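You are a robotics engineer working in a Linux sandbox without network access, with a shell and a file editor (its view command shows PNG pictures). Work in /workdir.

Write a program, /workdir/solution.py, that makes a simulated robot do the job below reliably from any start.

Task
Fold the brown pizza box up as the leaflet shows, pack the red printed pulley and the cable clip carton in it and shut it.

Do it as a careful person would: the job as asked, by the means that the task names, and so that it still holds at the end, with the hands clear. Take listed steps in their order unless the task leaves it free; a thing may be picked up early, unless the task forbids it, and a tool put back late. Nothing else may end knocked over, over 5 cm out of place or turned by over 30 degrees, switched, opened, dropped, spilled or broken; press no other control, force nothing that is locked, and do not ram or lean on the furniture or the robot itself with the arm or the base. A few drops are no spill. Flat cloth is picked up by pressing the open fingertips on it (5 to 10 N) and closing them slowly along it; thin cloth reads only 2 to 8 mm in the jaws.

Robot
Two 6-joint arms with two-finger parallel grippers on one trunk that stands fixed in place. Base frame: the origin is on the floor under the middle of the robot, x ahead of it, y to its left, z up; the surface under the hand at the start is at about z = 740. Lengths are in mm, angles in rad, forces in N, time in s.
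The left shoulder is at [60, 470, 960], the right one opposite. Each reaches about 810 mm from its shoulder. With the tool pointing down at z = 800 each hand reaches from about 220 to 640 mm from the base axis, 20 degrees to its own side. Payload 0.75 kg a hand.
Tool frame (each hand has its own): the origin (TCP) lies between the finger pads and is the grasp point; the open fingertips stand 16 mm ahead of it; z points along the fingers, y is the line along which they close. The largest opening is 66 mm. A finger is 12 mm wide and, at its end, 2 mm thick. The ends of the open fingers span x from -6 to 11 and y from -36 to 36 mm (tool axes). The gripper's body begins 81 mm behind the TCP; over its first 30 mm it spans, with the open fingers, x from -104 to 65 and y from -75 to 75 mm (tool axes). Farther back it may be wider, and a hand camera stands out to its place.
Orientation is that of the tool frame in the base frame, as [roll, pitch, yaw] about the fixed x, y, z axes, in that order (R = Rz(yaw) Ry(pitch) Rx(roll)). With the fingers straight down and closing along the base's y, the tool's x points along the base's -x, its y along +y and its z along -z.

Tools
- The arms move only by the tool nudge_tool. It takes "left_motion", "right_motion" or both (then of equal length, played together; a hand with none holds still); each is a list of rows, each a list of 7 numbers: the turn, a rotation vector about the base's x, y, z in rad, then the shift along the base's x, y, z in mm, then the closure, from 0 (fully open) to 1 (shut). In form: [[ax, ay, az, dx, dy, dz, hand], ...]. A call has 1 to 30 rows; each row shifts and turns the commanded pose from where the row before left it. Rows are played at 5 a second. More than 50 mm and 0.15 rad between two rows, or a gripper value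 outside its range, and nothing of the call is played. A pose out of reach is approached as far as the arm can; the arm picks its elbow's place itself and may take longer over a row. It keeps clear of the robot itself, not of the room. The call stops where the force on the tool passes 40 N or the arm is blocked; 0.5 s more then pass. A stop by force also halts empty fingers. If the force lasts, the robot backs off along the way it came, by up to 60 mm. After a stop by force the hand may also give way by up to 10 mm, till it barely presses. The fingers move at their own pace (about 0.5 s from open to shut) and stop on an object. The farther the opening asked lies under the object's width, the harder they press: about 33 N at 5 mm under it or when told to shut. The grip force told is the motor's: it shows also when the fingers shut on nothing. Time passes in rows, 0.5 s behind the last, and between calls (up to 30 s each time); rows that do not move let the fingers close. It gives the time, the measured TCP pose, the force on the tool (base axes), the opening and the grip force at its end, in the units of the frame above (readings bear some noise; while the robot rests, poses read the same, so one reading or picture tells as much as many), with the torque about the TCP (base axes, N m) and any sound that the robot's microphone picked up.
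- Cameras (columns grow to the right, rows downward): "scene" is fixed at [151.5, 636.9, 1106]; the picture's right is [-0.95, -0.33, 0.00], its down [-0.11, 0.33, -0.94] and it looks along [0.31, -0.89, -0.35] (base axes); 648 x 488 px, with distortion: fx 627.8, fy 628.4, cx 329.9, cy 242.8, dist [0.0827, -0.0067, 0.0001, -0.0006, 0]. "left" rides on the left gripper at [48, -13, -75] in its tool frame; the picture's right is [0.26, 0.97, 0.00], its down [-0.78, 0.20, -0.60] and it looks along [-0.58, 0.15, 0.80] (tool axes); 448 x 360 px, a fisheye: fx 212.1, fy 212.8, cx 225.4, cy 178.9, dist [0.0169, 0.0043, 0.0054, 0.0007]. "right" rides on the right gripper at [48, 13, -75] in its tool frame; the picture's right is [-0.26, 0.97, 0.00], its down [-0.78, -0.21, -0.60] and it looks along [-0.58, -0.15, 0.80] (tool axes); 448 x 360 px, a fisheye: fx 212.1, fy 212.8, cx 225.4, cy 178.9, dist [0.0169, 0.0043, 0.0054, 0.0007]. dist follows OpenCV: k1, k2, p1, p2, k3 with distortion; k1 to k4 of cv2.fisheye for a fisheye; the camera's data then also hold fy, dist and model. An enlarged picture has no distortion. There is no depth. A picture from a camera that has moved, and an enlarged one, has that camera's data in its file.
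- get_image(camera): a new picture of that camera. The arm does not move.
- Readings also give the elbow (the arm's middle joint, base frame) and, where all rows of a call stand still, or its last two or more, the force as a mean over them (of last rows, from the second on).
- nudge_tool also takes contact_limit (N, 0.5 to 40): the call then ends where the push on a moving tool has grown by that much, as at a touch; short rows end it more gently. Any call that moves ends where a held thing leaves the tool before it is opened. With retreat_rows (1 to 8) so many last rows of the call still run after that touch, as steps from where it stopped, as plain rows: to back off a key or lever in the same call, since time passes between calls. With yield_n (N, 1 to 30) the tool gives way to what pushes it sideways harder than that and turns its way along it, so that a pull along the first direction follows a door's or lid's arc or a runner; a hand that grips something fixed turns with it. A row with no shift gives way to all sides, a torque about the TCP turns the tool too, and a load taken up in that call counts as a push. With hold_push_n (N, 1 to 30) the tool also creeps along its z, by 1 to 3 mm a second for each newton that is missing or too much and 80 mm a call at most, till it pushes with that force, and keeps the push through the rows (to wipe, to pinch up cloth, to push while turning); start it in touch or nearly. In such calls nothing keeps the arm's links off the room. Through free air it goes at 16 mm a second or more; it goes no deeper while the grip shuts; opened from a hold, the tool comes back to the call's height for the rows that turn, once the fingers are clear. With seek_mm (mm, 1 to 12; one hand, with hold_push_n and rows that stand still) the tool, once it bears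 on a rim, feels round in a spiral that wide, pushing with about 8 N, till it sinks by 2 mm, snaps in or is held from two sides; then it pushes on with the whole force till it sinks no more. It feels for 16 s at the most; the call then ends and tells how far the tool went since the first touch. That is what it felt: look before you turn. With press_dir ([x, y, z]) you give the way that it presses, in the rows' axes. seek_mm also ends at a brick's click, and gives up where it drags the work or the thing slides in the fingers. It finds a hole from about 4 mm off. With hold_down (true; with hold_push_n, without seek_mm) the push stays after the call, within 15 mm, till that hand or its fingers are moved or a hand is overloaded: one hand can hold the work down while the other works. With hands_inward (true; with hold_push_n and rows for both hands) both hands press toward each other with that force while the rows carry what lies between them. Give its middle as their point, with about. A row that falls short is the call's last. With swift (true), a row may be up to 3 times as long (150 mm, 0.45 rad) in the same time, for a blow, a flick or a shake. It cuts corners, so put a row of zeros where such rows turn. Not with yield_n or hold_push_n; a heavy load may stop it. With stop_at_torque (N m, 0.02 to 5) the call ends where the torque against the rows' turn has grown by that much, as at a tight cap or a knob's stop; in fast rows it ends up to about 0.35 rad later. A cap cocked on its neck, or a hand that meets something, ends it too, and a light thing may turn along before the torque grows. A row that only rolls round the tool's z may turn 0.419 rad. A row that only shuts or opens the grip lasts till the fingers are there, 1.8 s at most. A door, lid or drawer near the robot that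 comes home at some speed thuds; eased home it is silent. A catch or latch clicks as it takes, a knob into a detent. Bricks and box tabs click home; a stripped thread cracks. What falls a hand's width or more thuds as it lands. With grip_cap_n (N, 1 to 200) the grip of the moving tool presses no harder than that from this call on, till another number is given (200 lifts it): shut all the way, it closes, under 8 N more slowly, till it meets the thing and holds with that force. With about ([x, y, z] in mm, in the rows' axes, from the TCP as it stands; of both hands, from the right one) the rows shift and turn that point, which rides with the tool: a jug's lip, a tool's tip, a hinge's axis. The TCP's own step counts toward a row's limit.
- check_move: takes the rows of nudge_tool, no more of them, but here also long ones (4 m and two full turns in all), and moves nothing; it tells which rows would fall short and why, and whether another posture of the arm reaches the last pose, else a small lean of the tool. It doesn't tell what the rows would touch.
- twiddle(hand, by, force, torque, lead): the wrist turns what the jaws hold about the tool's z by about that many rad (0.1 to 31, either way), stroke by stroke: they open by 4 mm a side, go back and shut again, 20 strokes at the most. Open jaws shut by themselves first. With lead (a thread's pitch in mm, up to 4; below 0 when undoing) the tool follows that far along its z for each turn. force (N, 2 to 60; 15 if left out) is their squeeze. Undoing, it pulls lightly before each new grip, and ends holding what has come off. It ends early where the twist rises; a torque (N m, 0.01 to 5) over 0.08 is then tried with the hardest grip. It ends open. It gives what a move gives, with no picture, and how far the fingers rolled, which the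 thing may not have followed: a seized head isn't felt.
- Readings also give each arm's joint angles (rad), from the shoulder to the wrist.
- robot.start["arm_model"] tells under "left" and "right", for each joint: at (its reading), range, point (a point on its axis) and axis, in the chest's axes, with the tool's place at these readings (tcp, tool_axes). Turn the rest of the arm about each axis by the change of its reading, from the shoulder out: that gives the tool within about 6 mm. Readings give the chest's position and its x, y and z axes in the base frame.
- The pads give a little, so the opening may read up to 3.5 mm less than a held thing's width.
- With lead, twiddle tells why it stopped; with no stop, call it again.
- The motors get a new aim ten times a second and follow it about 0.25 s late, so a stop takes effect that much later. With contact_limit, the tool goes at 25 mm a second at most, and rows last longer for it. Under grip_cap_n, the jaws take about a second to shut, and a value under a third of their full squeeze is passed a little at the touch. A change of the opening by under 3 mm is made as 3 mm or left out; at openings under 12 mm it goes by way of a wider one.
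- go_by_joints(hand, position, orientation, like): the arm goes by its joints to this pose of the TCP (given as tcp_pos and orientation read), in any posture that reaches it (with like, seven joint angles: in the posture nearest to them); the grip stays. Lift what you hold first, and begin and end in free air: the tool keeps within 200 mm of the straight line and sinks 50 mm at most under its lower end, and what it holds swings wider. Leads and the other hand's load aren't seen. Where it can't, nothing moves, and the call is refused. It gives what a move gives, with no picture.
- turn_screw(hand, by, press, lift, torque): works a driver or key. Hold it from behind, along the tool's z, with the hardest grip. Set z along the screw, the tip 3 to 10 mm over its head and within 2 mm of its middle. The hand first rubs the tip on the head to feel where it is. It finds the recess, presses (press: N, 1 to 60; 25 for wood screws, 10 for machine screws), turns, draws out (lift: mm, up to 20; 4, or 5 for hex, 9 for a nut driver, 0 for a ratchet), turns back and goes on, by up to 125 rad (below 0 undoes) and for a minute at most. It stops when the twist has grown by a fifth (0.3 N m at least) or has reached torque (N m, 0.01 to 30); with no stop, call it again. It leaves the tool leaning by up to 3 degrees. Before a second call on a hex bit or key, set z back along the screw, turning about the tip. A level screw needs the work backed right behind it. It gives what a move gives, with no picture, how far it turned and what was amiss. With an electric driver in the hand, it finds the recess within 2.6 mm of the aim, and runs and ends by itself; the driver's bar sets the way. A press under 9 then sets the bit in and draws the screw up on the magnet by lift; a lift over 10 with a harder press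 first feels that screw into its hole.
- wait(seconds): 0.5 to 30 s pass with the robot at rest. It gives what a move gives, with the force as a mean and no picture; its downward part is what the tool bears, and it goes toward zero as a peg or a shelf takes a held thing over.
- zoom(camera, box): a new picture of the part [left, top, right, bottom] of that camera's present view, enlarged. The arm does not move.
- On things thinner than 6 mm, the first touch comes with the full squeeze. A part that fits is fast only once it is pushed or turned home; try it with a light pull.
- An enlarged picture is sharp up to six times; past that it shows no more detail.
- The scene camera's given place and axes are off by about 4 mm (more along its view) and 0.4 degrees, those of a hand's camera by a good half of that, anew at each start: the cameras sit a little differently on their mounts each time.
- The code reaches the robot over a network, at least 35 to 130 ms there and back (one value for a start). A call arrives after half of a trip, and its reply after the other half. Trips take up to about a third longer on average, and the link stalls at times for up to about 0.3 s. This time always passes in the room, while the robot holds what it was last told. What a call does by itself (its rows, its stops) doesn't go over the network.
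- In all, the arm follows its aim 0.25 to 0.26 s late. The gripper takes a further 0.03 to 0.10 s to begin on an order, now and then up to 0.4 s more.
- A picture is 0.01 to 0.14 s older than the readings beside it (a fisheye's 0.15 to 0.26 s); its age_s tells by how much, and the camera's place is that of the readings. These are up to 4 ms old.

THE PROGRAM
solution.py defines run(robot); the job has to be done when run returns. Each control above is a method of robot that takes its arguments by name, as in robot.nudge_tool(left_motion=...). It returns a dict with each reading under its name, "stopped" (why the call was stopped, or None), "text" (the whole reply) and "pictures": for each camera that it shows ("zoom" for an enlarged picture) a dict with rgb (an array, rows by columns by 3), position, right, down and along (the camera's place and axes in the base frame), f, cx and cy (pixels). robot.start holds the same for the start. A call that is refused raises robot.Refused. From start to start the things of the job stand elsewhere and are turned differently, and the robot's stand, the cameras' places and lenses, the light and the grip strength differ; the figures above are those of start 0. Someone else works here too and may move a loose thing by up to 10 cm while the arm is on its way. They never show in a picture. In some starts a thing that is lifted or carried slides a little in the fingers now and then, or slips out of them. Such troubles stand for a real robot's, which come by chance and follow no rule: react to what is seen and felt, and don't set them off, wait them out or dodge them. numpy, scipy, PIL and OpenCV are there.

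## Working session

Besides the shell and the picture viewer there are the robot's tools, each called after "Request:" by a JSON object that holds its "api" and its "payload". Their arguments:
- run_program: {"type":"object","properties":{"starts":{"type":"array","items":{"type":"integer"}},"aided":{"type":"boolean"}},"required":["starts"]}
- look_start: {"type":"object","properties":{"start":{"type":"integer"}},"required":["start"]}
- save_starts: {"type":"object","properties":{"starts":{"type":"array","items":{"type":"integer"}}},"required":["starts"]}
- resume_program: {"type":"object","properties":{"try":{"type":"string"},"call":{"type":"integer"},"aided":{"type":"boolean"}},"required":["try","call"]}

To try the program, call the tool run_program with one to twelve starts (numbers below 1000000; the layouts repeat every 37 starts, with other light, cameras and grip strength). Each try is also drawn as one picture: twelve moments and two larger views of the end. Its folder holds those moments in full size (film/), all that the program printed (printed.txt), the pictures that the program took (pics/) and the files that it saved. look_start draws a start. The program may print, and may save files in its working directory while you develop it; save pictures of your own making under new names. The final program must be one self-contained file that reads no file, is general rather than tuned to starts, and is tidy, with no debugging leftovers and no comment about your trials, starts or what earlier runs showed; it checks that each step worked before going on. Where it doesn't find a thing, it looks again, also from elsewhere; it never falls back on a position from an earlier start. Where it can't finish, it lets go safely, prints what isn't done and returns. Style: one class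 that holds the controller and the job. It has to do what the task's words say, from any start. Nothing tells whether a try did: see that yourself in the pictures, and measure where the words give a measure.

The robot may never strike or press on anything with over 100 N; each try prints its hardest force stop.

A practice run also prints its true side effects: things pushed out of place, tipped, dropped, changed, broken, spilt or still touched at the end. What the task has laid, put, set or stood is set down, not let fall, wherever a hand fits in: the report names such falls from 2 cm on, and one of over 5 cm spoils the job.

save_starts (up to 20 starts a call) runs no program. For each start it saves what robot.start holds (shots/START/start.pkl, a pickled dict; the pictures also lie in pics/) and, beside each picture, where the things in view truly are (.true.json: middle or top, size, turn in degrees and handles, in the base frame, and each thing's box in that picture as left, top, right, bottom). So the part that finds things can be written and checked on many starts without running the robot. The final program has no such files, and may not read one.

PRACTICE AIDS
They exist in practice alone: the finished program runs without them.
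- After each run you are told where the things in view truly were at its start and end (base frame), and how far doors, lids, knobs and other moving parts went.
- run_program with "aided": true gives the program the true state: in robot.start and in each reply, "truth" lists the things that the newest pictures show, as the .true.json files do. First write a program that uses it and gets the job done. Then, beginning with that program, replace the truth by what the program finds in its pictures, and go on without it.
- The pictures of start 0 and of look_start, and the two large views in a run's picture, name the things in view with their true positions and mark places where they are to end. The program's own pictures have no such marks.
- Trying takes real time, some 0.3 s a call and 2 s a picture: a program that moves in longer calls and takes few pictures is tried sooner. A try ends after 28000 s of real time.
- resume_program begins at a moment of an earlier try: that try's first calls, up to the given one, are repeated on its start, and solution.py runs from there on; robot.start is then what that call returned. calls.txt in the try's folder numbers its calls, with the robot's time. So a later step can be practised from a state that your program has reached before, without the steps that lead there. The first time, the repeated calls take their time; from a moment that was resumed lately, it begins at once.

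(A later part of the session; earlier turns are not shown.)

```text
truly, at the end (base frame, mm): brown pizza box middle [397.0, 122.0, 741.0], turned 180.0 degrees; red printed pulley middle [405.0, 150.0, 751.0], turned -173.0 degrees; brown pizza box inside top [397.0, 120.0, 743.0], turned 180.0 degrees; cable clip carton middle [399.0, 83.0, 751.0], turned -80.0 degrees; brown pizza box lid flap middle [396.0, 81.0, 927.0], turned to 89.8 degrees (shut 90.0, open 0.0); brown pizza box wall top middle [397.0, 206.0, 791.0], turned to 85.4 degrees (shut 90.0, open 0.0); brown pizza box inner wall middle [397.0, 202.0, 767.0], turned to 93.7 degrees (shut 90.0, open 0.0); brown pizza box lid middle [396.0, 34.0, 857.0], turned to 57.0 degrees (shut 90.0, open 0.0); brown pizza box front wall middle [397.0, 209.0, 766.0], turned to 89.4 degrees (shut 90.0, open 0.0); brown pizza box right lid wing middle [323.0, 53.0, 854.0], turned to 101.7 degrees (shut 90.0, open 0.0); brown pizza box left lid wing middle [470.0, 52.0, 854.0], turned to 101.2 degrees (shut 90.0, open 0.0); brown pizza box right side middle [315.0, 123.0, 766.0], turned to 89.4 degrees (shut 90.0, open 0.0); brown pizza box left side middle [478.0, 122.0, 766.0], turned to 91.5 degrees (shut 90.0, open 0.0); brown pizza box back wall middle [396.0, 21.0, 761.0], turned to 53.0 degrees (shut 90.0, open 0.0); brown pizza box right back ear middle [342.0, 41.0, 766.0], turned to 93.7 degrees (shut 90.0, open 0.0); brown pizza box left back ear middle [450.0, 41.0, 765.0], turned to 95.5 degrees (shut 90.0, open 0.0)
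truly, parts that move: brown pizza box wall top turns from 90 (shut) to 0 (open) degrees: -0 at the start, -0 to 96.7 on the way, 85.4 at the end; brown pizza box front wall turns from 90 (shut) to 0 (open) degrees: -0 at the start, -0 to 90.5 on the way, 89.4 at the end; brown pizza box inner wall turns from 90 (shut) to 0 (open) degrees: 0 at the start, 0 to 100.5 on the way, 93.7 at the end; brown pizza box left front ear turns from 90 (shut) to 0 (open) degrees: -0 at the start, -4.4 to 138.5 on the way, 89.6 at the end; brown pizza box right front ear turns from 90 (shut) to 0 (open) degrees: -0 at the start, -18.6 to 138.1 on the way, 89.6 at the end; brown pizza box left side turns from 90 (shut) to 0 (open) degrees: 0 at the start, 0 to 136.7 on the way, 91.5 at the end; brown pizza box right side turns from 90 (shut) to 0 (open) degrees: 0 at the start, 0 to 142.8 on the way, 89.4 at the end; brown pizza box lid turns from 90 (shut) to 0 (open) degrees: 0 at the start, -1 to 91.6 on the way, 57 at the end
pack pulley: a hand fell short of its way
shut_lid : the flap does not go in
shut_lid : the lid is not shut
shut_lid : the box does not look as expected
shut_lid : the box does not look as expected
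EXC Trouble('the box does not look as expected')

start 13: the program ran to its end; ended at 661 s after 395 calls; force stops 1, the hardest at 40 N; side effects: none; picture: runs/062_start13/film.png
truly, at the start (base frame, mm): brown pizza box middle [344.0, -58.0, 741.0], turned 155.0 degrees; red printed pulley middle [570.0, 86.0, 748.0], turned -120.0 degrees; brown pizza box inside top [343.0, -60.0, 743.0], turned 155.0 degrees; cable clip carton middle [559.0, -170.0, 748.0], turned -4.0 degrees; brown pizza box left back ear middle [394.0, -203.0, 741.0], turned to 0.0 degrees (shut 90.0, open 0.0); brown pizza box back wall middle [298.0, -159.0, 741.0], turned to -0.0 degrees (shut 90.0, open 0.0); brown pizza box left side middle [440.0, -102.0, 741.0], turned to -0.0 degrees (shut 90.0, open 0.0); brown pizza box left lid wing middle [340.0, -299.0, 741.0], turned to 0.0 degrees (shut 90.0, open 0.0); brown pizza box lid middle [254.0, -256.0, 741.0], turned to -0.0 degrees (shut 90.0, open 0.0); brown pizza box right back ear middle [201.0, -115.0, 741.0], turned to 0.0 degrees (shut 90.0, open 0.0); brown pizza box right lid wing middle [165.0, -219.0, 741.0], turned to 0.0 degrees (shut 90.0, open 0.0); brown pizza box right side middle [247.0, -14.0, 741.0], turned to 0.0 degrees (shut 90.0, open 0.0); brown pizza box left front ear middle [487.0, 0.0, 741.0], turned to -0.0 degrees (shut 90.0, open 0.0); brown pizza box right front ear middle [294.0, 88.0, 741.0], turned to -0.0 degrees (shut 90.0, open 0.0); brown pizza box lid flap middle [211.0, -348.0, 741.0], turned to 0.0 degrees (shut 90.0, open 0.0); brown pizza box front wall middle [390.0, 43.0, 741.0], turned to -0.0 degrees (shut 90.0, open 0.0)
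truly, at the end (base frame, mm): brown pizza box inside top [373.0, 69.0, 743.0], turned -179.0 degrees; brown pizza box wall top middle [372.0, 154.0, 791.0], turned to 82.5 degrees (shut 90.0, open 0.0); brown pizza box back wall middle [375.0, -17.0, 766.0], turned to 87.5 degrees (shut 90.0, open 0.0); brown pizza box front wall middle [372.0, 158.0, 766.0], turned to 89.5 degrees (shut 90.0, open 0.0); brown pizza box lid flap middle [372.0, 146.0, 771.0], turned to 87.3 degrees (shut 90.0, open 0.0); brown pizza box inner wall middle [372.0, 151.0, 767.0], turned to 96.6 degrees (shut 90.0, open 0.0); red scrap tray middle [455.0, 295.0, 754.0], turned -90.0 degrees; brown pizza box lid middle [374.0, 64.0, 791.0], turned to 92.3 degrees (shut 90.0, open 0.0); black thumb nut middle [440.0, 438.0, 804.0], turned -90.0 degrees; brown pizza box right lid wing middle [301.0, 66.0, 772.0], turned to 102.2 degrees (shut 90.0, open 0.0); brown pizza box left side middle [455.0, 72.0, 766.0], turned to 89.2 degrees (shut 90.0, open 0.0); brown pizza box right side middle [292.0, 69.0, 766.0], turned to 89.2 degrees (shut 90.0, open 0.0); big white gear middle [440.0, 500.0, 808.0], turned -90.0 degrees; green bearing cover middle [440.0, 500.0, 791.0], turned -90.0 degrees; leaflet middle [763.0, -168.0, 873.0], turned -87.0 degrees; white carrying handle middle [275.0, -545.0, 790.0], turned 0.0 degrees
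truly, parts that move: brown pizza box left back ear turns from 90 (shut) to 0 (open) degrees: 0 at the start, -4.1 to 162.9 on the way, 89.6 at the end; brown pizza box back wall turns from 90 (shut) to 0 (open) degrees: -0 at the start, -0.1 to 90.5 on the way, 87.5 at the end; brown pizza box left side turns from 90 (shut) to 0 (open) degrees: -0 at the start, -0 to 136.5 on the way, 89.2 at the end; brown pizza box left lid wing turns from 90 (shut) to 0 (open) degrees: 0 at the start, 0 to 169 on the way, 99.9 at the end; brown pizza box lid turns from 90 (shut) to 0 (open) degrees: -0 at the start, -0.1 to 92.3 on the way, 92.3 at the end; brown pizza box right back ear turns from 90 (shut) to 0 (open) degrees: 0 at the start, -15.2 to 151.2 on the way, 89.5 at the end; brown pizza box right lid wing turns from 90 (shut) to 0 (open) degrees: 0 at the start, 0 to 172 on the way, 102.2 at the end; brown pizza box right side turns from 90 (shut) to 0 (open) degrees: 0 at the start, 0 to 141.8 on the way, 89.2 at the end
fold_wall near: stopped in row 2 (right hand): the force on the tool passed its limit at 40 N (the readings are from after the stop); the commanded pose is now the measured one

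start 14: the program ran to its end; ended at 631 s after 367 calls; force stops 0; side effects: none; picture: runs/062_start14/film.png
truly, at the start (base frame, mm): brown pizza box middle [377.0, -5.0, 741.0], turned -169.0 degrees; red printed pulley middle [580.0, -26.0, 748.0], turned -105.0 degrees; brown pizza box inside top [377.0, -7.0, 743.0], turned -169.0 degrees; cable clip carton middle [594.0, 150.0, 748.0], turned -119.0 degrees; brown pizza box right back ear middle [293.0, -134.0, 741.0], turned to 0.0 degrees (shut 90.0, open 0.0); brown pizza box back wall middle [398.0, -114.0, 741.0], turned to -0.0 degrees (shut 90.0, open 0.0); brown pizza box right side middle [273.0, -25.0, 741.0], turned to 0.0 degrees (shut 90.0, open 0.0); brown pizza box right lid wing middle [324.0, -240.0, 741.0], turned to 0.0 degrees (shut 90.0, open 0.0); brown pizza box lid middle [417.0, -219.0, 741.0], turned to 0.0 degrees (shut 90.0, open 0.0); brown pizza box inner wall middle [346.0, 159.0, 741.0], turned to 0.0 degrees (shut 90.0, open 0.0); brown pizza box wall top middle [351.0, 132.0, 741.0], turned to -0.0 degrees (shut 90.0, open 0.0); brown pizza box front wall middle [356.0, 104.0, 741.0], turned to -0.0 degrees (shut 90.0, open 0.0); brown pizza box left back ear middle [502.0, -94.0, 741.0], turned to 0.0 degrees (shut 90.0, open 0.0); brown pizza box left front ear middle [460.0, 125.0, 741.0], turned to -0.0 degrees (shut 90.0, open 0.0); brown pizza box left side middle [481.0, 15.0, 741.0], turned to 0.0 degrees (shut 90.0, open 0.0); brown pizza box left lid wing middle [512.0, -204.0, 741.0], turned to 0.0 degrees (shut 90.0, open 0.0)
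truly, at the end (base frame, mm): brown pizza box inside top [373.0, 75.0, 743.0], turned -179.0 degrees; brown pizza box wall top middle [372.0, 160.0, 791.0], turned to 82.1 degrees (shut 90.0, open 0.0); brown pizza box back wall middle [375.0, -11.0, 766.0], turned to 87.5 degrees (shut 90.0, open 0.0); brown pizza box lid flap middle [372.0, 152.0, 772.0], turned to 87.5 degrees (shut 90.0, open 0.0); brown pizza box front wall middle [372.0, 163.0, 766.0], turned to 89.5 degrees (shut 90.0, open 0.0); brown pizza box inner wall middle [372.0, 156.0, 767.0], turned to 97.0 degrees (shut 90.0, open 0.0); brown pizza box lid middle [374.0, 69.0, 791.0], turned to 92.1 degrees (shut 90.0, open 0.0); brown pizza box left side middle [455.0, 78.0, 766.0], turned to 89.2 degrees (shut 90.0, open 0.0); brown pizza box right lid wing middle [300.0, 72.0, 772.0], turned to 101.1 degrees (shut 90.0, open 0.0); red scrap tray middle [455.0, 395.0, 754.0], turned -90.0 degrees; brown pizza box right side middle [292.0, 75.0, 766.0], turned to 89.2 degrees (shut 90.0, open 0.0); white carrying handle middle [275.0, -445.0, 790.0], turned 0.0 degrees; grey handle holder middle [275.0, -445.0, 750.0], turned -90.0 degrees; black thumb nut middle [440.0, 538.0, 804.0], turned -90.0 degrees; teal caddy middle [445.0, -491.0, 757.0], turned -90.0 degrees; big white gear middle [440.0, 600.0, 808.0], turned -90.0 degrees
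truly, parts that move: brown pizza box right back ear turns from 90 (shut) to 0 (open) degrees: 0 at the start, -8.1 to 156.1 on the way, 89.7 at the end; brown pizza box back wall turns from 90 (shut) to 0 (open) degrees: -0 at the start, -0.2 to 90.6 on the way, 87.5 at the end; brown pizza box right side turns from 90 (shut) to 0 (open) degrees: 0 at the start, 0 to 138.5 on the way, 89.2 at the end; brown pizza box right lid wing turns from 90 (shut) to 0 (open) degrees: 0 at the start, 0 to 170.5 on the way, 101.1 at the end; brown pizza box lid turns from 90 (shut) to 0 (open) degrees: 0 at the start, -1.3 to 92.1 on the way, 92.1 at the end; brown pizza box inner wall turns from 90 (shut) to 0 (open) degrees: 0 at the start, 0 to 100.1 on the way, 97 at the end; brown pizza box wall top turns from 90 (shut) to 0 (open) degrees: -0 at the start, -0 to 97.1 on the way, 82.1 at the end; brown pizza box front wall turns from 90 (shut) to 0 (open) degrees: -0 at the start, -0.9 to 90.5 on the way, 89.5 at the end

start 15: the program ran to its end; ended at 443 s after 281 calls; force stops 0; side effects: none; picture: runs/062_start15/film.png
truly, at the start (base frame, mm): brown pizza box middle [356.0, 87.0, 741.0], turned -175.0 degrees; red printed pulley middle [573.0, 210.0, 748.0], turned 4.0 degrees; brown pizza box inside top [356.0, 86.0, 743.0], turned -175.0 degrees; cable clip carton middle [570.0, -207.0, 748.0], turned -5.0 degrees; brown pizza box front wall middle [346.0, 198.0, 741.0], turned to -0.0 degrees (shut 90.0, open 0.0); brown pizza box wall top middle [344.0, 226.0, 741.0], turned to -0.0 degrees (shut 90.0, open 0.0); brown pizza box right front ear middle [241.0, 190.0, 741.0], turned to -0.0 degrees (shut 90.0, open 0.0);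 brown pizza box right side middle [250.0, 78.0, 741.0], turned to 0.0 degrees (shut 90.0, open 0.0); brown pizza box inner wall middle [342.0, 253.0, 741.0], turned to 0.0 degrees (shut 90.0, open 0.0); brown pizza box right lid wing middle [279.0, -141.0, 741.0], turned to 0.0 degrees (shut 90.0, open 0.0); brown pizza box right back ear middle [259.0, -32.0, 741.0], turned to 0.0 degrees (shut 90.0, open 0.0); brown pizza box left front ear middle [452.0, 208.0, 741.0], turned to -0.0 degrees (shut 90.0, open 0.0); brown pizza box left side middle [462.0, 96.0, 741.0], turned to 0.0 degrees (shut 90.0, open 0.0); brown pizza box lid middle [374.0, -129.0, 741.0], turned to 0.0 degrees (shut 90.0, open 0.0); brown pizza box back wall middle [365.0, -24.0, 741.0], turned to -0.0 degrees (shut 90.0, open 0.0); brown pizza box lid flap middle [382.0, -230.0, 741.0], turned to 0.0 degrees (shut 90.0, open 0.0)
truly, at the end (base frame, mm): brown pizza box middle [386.0, 74.0, 741.0], turned 177.0 degrees; red printed pulley middle [573.0, 210.0, 748.0], turned 4.0 degrees; brown pizza box inside top [386.0, 72.0, 743.0], turned 177.0 degrees; cable clip carton middle [570.0, -207.0, 748.0], turned -5.0 degrees; brown pizza box wall top middle [391.0, 157.0, 792.0], turned to 71.6 degrees (shut 90.0, open 0.0); brown pizza box inner wall middle [390.0, 153.0, 768.0], turned to 107.2 degrees (shut 90.0, open 0.0); brown pizza box front wall middle [391.0, 160.0, 766.0], turned to 89.8 degrees (shut 90.0, open 0.0); brown pizza box right front ear middle [338.0, 159.0, 766.0], turned to 89.6 degrees (shut 90.0, open 0.0); brown pizza box right back ear middle [328.0, -12.0, 766.0], turned to 78.9 degrees (shut 90.0, open 0.0); brown pizza box right side middle [305.0, 78.0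, 766.0], turned to 89.9 degrees (shut 90.0, open 0.0); brown pizza box left side middle [468.0, 69.0, 766.0], turned to 88.4 degrees (shut 90.0, open 0.0); brown pizza box back wall middle [381.0, -38.0, 742.0], turned to 0.0 degrees (shut 90.0, open 0.0); brown pizza box left back ear middle [437.0, -18.0, 767.0], turned to 77.4 degrees (shut 90.0, open 0.0); brown pizza box right lid wing middle [280.0, -142.0, 742.0], turned to 0.3 degrees (shut 90.0, open 0.0); brown pizza box lid middle [376.0, -143.0, 742.0], turned to -0.0 degrees (shut 90.0, open 0.0); red scrap tray middle [455.0, 395.0, 754.0], turned -90.0 degrees
truly, parts that move: brown pizza box front wall turns from 90 (shut) to 0 (open) degrees: -0 at the start, -0.3 to 90.6 on the way, 89.8 at the end; brown pizza box wall top turns from 90 (shut) to 0 (open) degrees: -0 at the start, -0 to 83.1 on the way, 71.6 at the end; brown pizza box right front ear turns from 90 (shut) to 0 (open) degrees: -0 at the start, -8.3 to 139.1 on the way, 89.6 at the end; brown pizza box right side turns from 90 (shut) to 0 (open) degrees: 0 at the start, 0 to 138.5 on the way, 89.9 at the end; brown pizza box inner wall turns from 90 (shut) to 0 (open) degrees: 0 at the start, 0 to 109.5 on the way, 107.2 at the end; brown pizza box right lid wing turns from 90 (shut) to 0 (open) degrees: 0 at the start, 0 to 0.3 on the way, 0.3 at the end; brown pizza box right back ear turns from 90 (shut) to 0 (open) degrees: 0 at the start, -8.2 to 137.9 on the way, 78.9 at the end; brown pizza box left front ear turns from 90 (shut) to 0 (open) degrees: -0 at the start, -7.9 to 139 on the way, 89.6 at the end
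lock_front : the tabs have not taken
lock_front : the tabs have not taken
lock_front : the tabs have not taken
lock_front : the tabs have not taken
EXC Trouble('the tabs have not taken')

start 16: the program ran to its end; ended at 616 s after 367 calls; force stops 0; side effects: none; picture: runs/062_start16/film.png
truly, at the start (base frame, mm): brown pizza box middle [378.0, -6.0, 741.0], turned 173.0 degrees; red printed pulley middle [574.0, 167.0, 748.0], turned 20.0 degrees; brown pizza box inside top [378.0, -8.0, 743.0], turned 173.0 degrees; cable clip carton middle [568.0, -115.0, 748.0], turned 158.0 degrees; brown pizza box inner wall middle [398.0, 159.0, 741.0], turned to 0.0 degrees (shut 90.0, open 0.0); brown pizza box wall top middle [395.0, 132.0, 741.0], turned to -0.0 degrees (shut 90.0, open 0.0); brown pizza box front wall middle [392.0, 104.0, 741.0], turned to -0.0 degrees (shut 90.0, open 0.0); brown pizza box lid middle [352.0, -222.0, 741.0], turned to 0.0 degrees (shut 90.0, open 0.0); brown pizza box back wall middle [365.0, -117.0, 741.0], turned to -0.0 degrees (shut 90.0, open 0.0); brown pizza box left lid wing middle [447.0, -237.0, 741.0], turned to 0.0 degrees (shut 90.0, open 0.0); brown pizza box right front ear middle [287.0, 118.0, 741.0], turned to -0.0 degrees (shut 90.0, open 0.0); brown pizza box right lid wing middle [257.0, -214.0, 741.0], turned to 0.0 degrees (shut 90.0, open 0.0); brown pizza box left front ear middle [497.0, 93.0, 741.0], turned to -0.0 degrees (shut 90.0, open 0.0); brown pizza box left back ear middle [470.0, -129.0, 741.0], turned to 0.0 degrees (shut 90.0, open 0.0); brown pizza box lid flap middle [340.0, -323.0, 741.0], turned to 0.0 degrees (shut 90.0, open 0.0); brown pizza box right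 back ear middle [260.0, -104.0, 741.0], turned to 0.0 degrees (shut 90.0, open 0.0)
truly, at the end (base frame, mm): brown pizza box inside top [379.0, 79.0, 743.0], turned 180.0 degrees; brown pizza box wall top middle [380.0, 164.0, 791.0], turned to 83.1 degrees (shut 90.0, open 0.0); brown pizza box back wall middle [379.0, -7.0, 766.0], turned to 87.6 degrees (shut 90.0, open 0.0); brown pizza box front wall middle [380.0, 168.0, 766.0], turned to 89.5 degrees (shut 90.0, open 0.0); brown pizza box inner wall middle [380.0, 161.0, 767.0], turned to 96.0 degrees (shut 90.0, open 0.0); brown pizza box lid flap middle [380.0, 156.0, 769.0], turned to 86.8 degrees (shut 90.0, open 0.0); red scrap tray middle [455.0, 345.0, 754.0], turned -90.0 degrees; brown pizza box lid middle [379.0, 74.0, 790.0], turned to 93.0 degrees (shut 90.0, open 0.0); brown pizza box left side middle [460.0, 81.0, 766.0], turned to 91.5 degrees (shut 90.0, open 0.0); brown pizza box right lid wing middle [306.0, 77.0, 771.0], turned to 102.2 degrees (shut 90.0, open 0.0); brown pizza box right side middle [298.0, 81.0, 766.0], turned to 89.3 degrees (shut 90.0, open 0.0); black thumb nut middle [440.0, 488.0, 804.0], turned -90.0 degrees; big white gear middle [440.0, 550.0, 808.0], turned -90.0 degrees; green bearing cover middle [440.0, 550.0, 791.0], turned -90.0 degrees; white carrying handle middle [275.0, -495.0, 790.0], turned 0.0 degrees; new drive shaft middle [440.0, 550.0, 790.0], turned -90.0 degrees
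truly, parts that move: brown pizza box inner wall turns from 90 (shut) to 0 (open) degrees: 0 at the start, 0 to 99.6 on the way, 96 at the end; brown pizza box wall top turns from 90 (shut) to 0 (open) degrees: -0 at the start, -0 to 96.4 on the way, 83.1 at the end; brown pizza box front wall turns from 90 (shut) to 0 (open) degrees: -0 at the start, -0.8 to 90.5 on the way, 89.5 at the end; brown pizza box lid turns from 90 (shut) to 0 (open) degrees: 0 at the start, -1.3 to 93 on the way, 93 at the end; brown pizza box back wall turns from 90 (shut) to 0 (open) degrees: -0 at the start, -0.2 to 90.6 on the way, 87.6 at the end; brown pizza box left lid wing turns from 90 (shut) to 0 (open) degrees: 0 at the start, 0 to 172 on the way, 102.3 at the end; brown pizza box right front ear turns from 90 (shut) to 0 (open) degrees: -0 at the start, -12.2 to 136.9 on the way, 89.6 at the end; brown pizza box right lid wing turns from 90 (shut) to 0 (open) degrees: 0 at the start, 0 to 172 on the way, 102.2 at the end

start 17: the program ran to its end; ended at 514 s after 343 calls; force stops 1, the hardest at 40 N; side effects: none; picture: runs/062_start17/film.png
truly, at the start (base frame, mm): brown pizza box middle [317.0, -13.0, 741.0], turned -157.0 degrees; red printed pulley middle [581.0, -8.0, 748.0], turned 87.0 degrees; brown pizza box inside top [317.0, -14.0, 743.0], turned -157.0 degrees; cable clip carton middle [585.0, 87.0, 748.0], turned -57.0 degrees; brown pizza box back wall middle [360.0, -115.0, 741.0], turned to -0.0 degrees (shut 90.0, open 0.0); brown pizza box right back ear middle [262.0, -156.0, 741.0], turned to 0.0 degrees (shut 90.0, open 0.0); brown pizza box lid middle [401.0, -213.0, 741.0], turned to 0.0 degrees (shut 90.0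, open 0.0); brown pizza box right side middle [219.0, -54.0, 741.0], turned to 0.0 degrees (shut 90.0, open 0.0); brown pizza box right lid wing middle [314.0, -253.0, 741.0], turned to 0.0 degrees (shut 90.0, open 0.0); brown pizza box left back ear middle [457.0, -73.0, 741.0], turned to 0.0 degrees (shut 90.0, open 0.0); brown pizza box left lid wing middle [491.0, -178.0, 741.0], turned to 0.0 degrees (shut 90.0, open 0.0); brown pizza box left side middle [414.0, 29.0, 741.0], turned to 0.0 degrees (shut 90.0, open 0.0); brown pizza box lid flap middle [441.0, -306.0, 741.0], turned to 0.0 degrees (shut 90.0, open 0.0); brown pizza box front wall middle [273.0, 90.0, 741.0], turned to -0.0 degrees (shut 90.0, open 0.0); brown pizza box right front ear middle [175.0, 50.0, 741.0], turned to -0.0 degrees (shut 90.0, open 0.0); brown pizza box inner wall middle [252.0, 141.0, 741.0], turned to 0.0 degrees (shut 90.0, open 0.0)
truly, at the end (base frame, mm): brown pizza box middle [391.0, 19.0, 741.0], turned 168.0 degrees; red printed pulley middle [581.0, -8.0, 748.0], turned 87.0 degrees; brown pizza box inside top [390.0, 18.0, 743.0], turned 168.0 degrees; cable clip carton middle [585.0, 87.0, 748.0], turned -57.0 degrees; brown pizza box inner wall middle [415.0, 139.0, 810.0], turned to 9.1 degrees (shut 90.0, open 0.0); brown pizza box wall top middle [415.0, 135.0, 783.0], turned to 23.1 degrees (shut 90.0, open 0.0); brown pizza box front wall middle [411.0, 119.0, 761.0], turned to 50.8 degrees (shut 90.0, open 0.0); brown pizza box left front ear middle [466.0, 93.0, 772.0], turned to 82.1 degrees (shut 90.0, open 0.0); brown pizza box right front ear middle [354.0, 116.0, 769.0], turned to 81.6 degrees (shut 90.0, open 0.0); brown pizza box right back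 ear middle [317.0, -55.0, 769.0], turned to 80.7 degrees (shut 90.0, open 0.0); brown pizza box right side middle [308.0, 36.0, 766.0], turned to 82.7 degrees (shut 90.0, open 0.0); brown pizza box left side middle [476.0, 2.0, 765.0], turned to 76.6 degrees (shut 90.0, open 0.0); brown pizza box back wall middle [368.0, -90.0, 741.0], turned to 0.0 degrees (shut 90.0, open 0.0); brown pizza box left back ear middle [432.0, -80.0, 772.0], turned to 77.6 degrees (shut 90.0, open 0.0); brown pizza box right lid wing middle [252.0, -177.0, 742.0], turned to 0.6 degrees (shut 90.0, open 0.0); brown pizza box lid middle [347.0, -194.0, 741.0], turned to -0.0 degrees (shut 90.0, open 0.0)
truly, parts that move: brown pizza box back wall turns from 90 (shut) to 0 (open) degrees: -0 at the start, -0.1 to 0.3 on the way, 0 at the end; brown pizza box right back ear turns from 90 (shut) to 0 (open) degrees: 0 at the start, -8.4 to 141.1 on the way, 80.7 at the end; brown pizza box lid turns from 90 (shut) to 0 (open) degrees: 0 at the start, -0.2 to 0.1 on the way, -0 at the end; brown pizza box right side turns from 90 (shut) to 0 (open) degrees: 0 at the start, 0 to 138.6 on the way, 82.7 at the end; brown pizza box right lid wing turns from 90 (shut) to 0 (open) degrees: 0 at the start, 0 to 0.6 on the way, 0.6 at the end; brown pizza box left back ear turns from 90 (shut) to 0 (open) degrees: 0 at the start, -6.5 to 136.6 on the way, 77.6 at the end; brown pizza box left lid wing turns from 90 (shut) to 0 (open) degrees: 0 at the start, 0 to 0.2 on the way, 0.1 at the end; brown pizza box left side turns from 90 (shut) to 0 (open) degrees: 0 at the start, 0 to 137.7 on the way, 76.6 at the end
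fold_wall far: the box does not look as expected
fold_wall far: the box does not look as expected
fold_wall far: the box does not look as expected
lock_front : stopped in row 28 (left hand): the force on the tool passed its limit at 40 N (the readings are from after the stop); the commanded pose is now the measured one
lock_front : the tabs have not taken
lock_front : the tabs have not taken
lock_front : the tabs have not taken
EXC Trouble('the tabs have not taken')

start 18: the program ran to its end; ended at 626 s after 376 calls; force stops 0; side effects: none; picture: runs/062_start18/film.png
truly, at the start (base frame, mm): brown pizza box middle [454.0, -110.0, 741.0], turned 142.0 degrees; red printed pulley middle [565.0, 172.0, 748.0], turned -165.0 degrees; brown pizza box inside top [453.0, -111.0, 743.0], turned 142.0 degrees; cable clip carton middle [669.0, -176.0, 748.0], turned 124.0 degrees; purple bed glue middle [287.0, -685.0, 787.0], turned -90.0 degrees; red oil bottle middle [287.0, -750.0, 784.0], turned -90.0 degrees; orange dusting brush middle [287.0, -815.0, 782.0], turned -90.0 degrees; bed cleaner bottle middle [350.0, -640.0, 789.0], turned -90.0 degrees; brown pizza box right front ear middle [439.0, 44.0, 741.0], turned to -0.0 degrees (shut 90.0, open 0.0); white carrying handle middle [325.0, -495.0, 790.0], turned 0.0 degrees; brown pizza box right side middle [370.0, -44.0, 741.0], turned to 0.0 degrees (shut 90.0, open 0.0); teal caddy middle [495.0, -541.0, 757.0], turned -90.0 degrees; yellow cloth middle [478.0, -931.0, 757.0], its own corners [[558.0, -853.0, 743.0], [541.0, -894.0, 743.0], [386.0, -987.0, 743.0], [402.0, -848.0, 743.0]], 35% lying open; grey handle holder middle [325.0, -495.0, 750.0], turned -90.0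 degrees; brown pizza box front wall middle [522.0, -22.0, 741.0], turned to -0.0 degrees (shut 90.0, open 0.0); brown pizza box wall top middle [539.0, 0.0, 741.0], turned to -0.0 degrees (shut 90.0, open 0.0)
truly, at the end (base frame, mm): brown pizza box middle [386.0, 80.0, 741.0], turned 178.0 degrees; brown pizza box inside top [386.0, 78.0, 743.0], turned 178.0 degrees; brown pizza box wall top middle [390.0, 163.0, 791.0], turned to 86.8 degrees (shut 90.0, open 0.0); brown pizza box back wall middle [383.0, -8.0, 766.0], turned to 87.5 degrees (shut 90.0, open 0.0); brown pizza box lid flap middle [389.0, 155.0, 772.0], turned to 87.5 degrees (shut 90.0, open 0.0); brown pizza box front wall middle [390.0, 167.0, 766.0], turned to 89.4 degrees (shut 90.0, open 0.0); brown pizza box inner wall middle [390.0, 160.0, 767.0], turned to 92.4 degrees (shut 90.0, open 0.0); brown pizza box lid middle [386.0, 73.0, 791.0], turned to 92.1 degrees (shut 90.0, open 0.0); red scrap tray middle [505.0, 345.0, 754.0], turned -90.0 degrees; brown pizza box right lid wing middle [313.0, 79.0, 773.0], turned to 102.3 degrees (shut 90.0, open 0.0); brown pizza box left side middle [467.0, 77.0, 766.0], turned to 91.5 degrees (shut 90.0, open 0.0); brown pizza box right side middle [305.0, 83.0, 766.0], turned to 89.2 degrees (shut 90.0, open 0.0); black thumb nut middle [490.0, 488.0, 804.0], turned -90.0 degrees; white carrying handle middle [325.0, -495.0, 790.0], turned 0.0 degrees; big white gear middle [490.0, 550.0, 808.0], turned -90.0 degrees; grey handle holder middle [325.0, -495.0, 750.0], turned -90.0 degrees
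truly, parts that move: brown pizza box right front ear turns from 90 (shut) to 0 (open) degrees: -0 at the start, -7.9 to 138.2 on the way, 89.6 at the end; brown pizza box right side turns from 90 (shut) to 0 (open) degrees: 0 at the start, 0 to 138.4 on the way, 89.2 at the end; brown pizza box front wall turns from 90 (shut) to 0 (open) degrees: -0 at the start, -1.2 to 90.5 on the way, 89.4 at the end; brown pizza box wall top turns from 90 (shut) to 0 (open) degrees: -0 at the start, -0 to 92.8 on the way, 86.8 at the end; brown pizza box back wall turns from 90 (shut) to 0 (open) degrees: -0 at the start, -0.1 to 90.7 on the way, 87.5 at the end; brown pizza box right back ear turns from 90 (shut) to 0 (open) degrees: 0 at the start, -7.9 to 159.6 on the way, 89.5 at the end; brown pizza box left back ear turns from 90 (shut) to 0 (open) degrees: 0 at the start, -1.9 to 158 on the way, 90.2 at the end; brown pizza box lid turns from 90 (shut) to 0 (open) degrees: 0 at the start, -1.3 to 92.1 on the way, 92.1 at the end

start 19: the program ran to its end; ended at 660 s after 399 calls; force stops 1, the hardest at 40 N; side effects: none; picture: runs/062_start19/film.png
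truly, at the start (base frame, mm): brown pizza box middle [386.0, 16.0, 741.0], turned -165.0 degrees; red printed pulley middle [573.0, 145.0, 748.0], turned -168.0 degrees; brown pizza box inside top [386.0, 14.0, 743.0], turned -165.0 degrees; cable clip carton middle [609.0, 235.0, 748.0], turned -105.0 degrees; brown pizza box inner wall middle [341.0, 177.0, 741.0], turned to 0.0 degrees (shut 90.0, open 0.0); brown pizza box left front ear middle [458.0, 152.0, 741.0], turned to -0.0 degrees (shut 90.0, open 0.0); brown pizza box wall top middle [349.0, 150.0, 741.0], turned to -0.0 degrees (shut 90.0, open 0.0); brown pizza box front wall middle [356.0, 123.0, 741.0], turned to -0.0 degrees (shut 90.0, open 0.0); red scrap tray middle [455.0, 395.0, 754.0], turned -90.0 degrees; brown pizza box right side middle [283.0, -12.0, 741.0], turned to 0.0 degrees (shut 90.0, open 0.0); brown pizza box right back ear middle [313.0, -119.0, 741.0], turned to 0.0 degrees (shut 90.0, open 0.0); brown pizza box back wall middle [415.0, -91.0, 741.0], turned to -0.0 degrees (shut 90.0, open 0.0); brown pizza box right front ear middle [254.0, 96.0, 741.0], turned to -0.0 degrees (shut 90.0, open 0.0); brown pizza box left side middle [488.0, 44.0, 741.0], turned to 0.0 degrees (shut 90.0, open 0.0); black thumb nut middle [440.0, 538.0, 804.0], turned -90.0 degrees; brown pizza box right lid wing middle [351.0, -222.0, 741.0], turned to 0.0 degrees (shut 90.0, open 0.0)
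truly, at the end (base frame, mm): brown pizza box middle [381.0, 80.0, 741.0], turned -179.0 degrees; brown pizza box inside top [381.0, 79.0, 743.0], turned -179.0 degrees; brown pizza box wall top middle [380.0, 164.0, 791.0], turned to 86.6 degrees (shut 90.0, open 0.0); brown pizza box back wall middle [383.0, -7.0, 766.0], turned to 87.5 degrees (shut 90.0, open 0.0); brown pizza box front wall middle [380.0, 167.0, 766.0], turned to 89.4 degrees (shut 90.0, open 0.0); brown pizza box lid flap middle [380.0, 156.0, 771.0], turned to 87.3 degrees (shut 90.0, open 0.0); brown pizza box inner wall middle [380.0, 160.0, 767.0], turned to 92.6 degrees (shut 90.0, open 0.0); brown pizza box lid middle [381.0, 73.0, 791.0], turned to 92.3 degrees (shut 90.0, open 0.0); brown pizza box right lid wing middle [308.0, 75.0, 772.0], turned to 102.3 degrees (shut 90.0, open 0.0); brown pizza box left side middle [463.0, 82.0, 766.0], turned to 89.2 degrees (shut 90.0, open 0.0); red scrap tray middle [455.0, 395.0, 754.0], turned -90.0 degrees; brown pizza box right side middle [300.0, 79.0, 766.0], turned to 89.3 degrees (shut 90.0, open 0.0); white carrying handle middle [275.0, -445.0, 790.0], turned 0.0 degrees; grey handle holder middle [275.0, -445.0, 750.0], turned -90.0 degrees; black thumb nut middle [440.0, 538.0, 804.0], turned -90.0 degrees; leaflet middle [752.0, -103.0, 873.0], turned -92.0 degrees
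truly, parts that move: brown pizza box inner wall turns from 90 (shut) to 0 (open) degrees: 0 at the start, 0 to 99.9 on the way, 92.6 at the end; brown pizza box left front ear turns from 90 (shut) to 0 (open) degrees: -0 at the start, -4.5 to 138.4 on the way, 89.6 at the end; brown pizza box wall top turns from 90 (shut) to 0 (open) degrees: -0 at the start, -0 to 97.1 on the way, 86.6 at the end; brown pizza box front wall turns from 90 (shut) to 0 (open) degrees: -0 at the start, -0 to 90.5 on the way, 89.4 at the end; brown pizza box right side turns from 90 (shut) to 0 (open) degrees: 0 at the start, 0 to 137.6 on the way, 89.3 at the end; brown pizza box right back ear turns from 90 (shut) to 0 (open) degrees: 0 at the start, -6.3 to 158.6 on the way, 89.4 at the end; brown pizza box back wall turns from 90 (shut) to 0 (open) degrees: -0 at the start, -0.2 to 90.7 on the way, 87.5 at the end; brown pizza box right front ear turns from 90 (shut) to 0 (open) degrees: -0 at the start, -6.4 to 135.2 on the way, 89.6 at the end
fold_wall near: stopped in row 2 (right hand): the force on the tool passed its limit at 40 N (the readings are from after the stop); the commanded pose is now the measured one
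```

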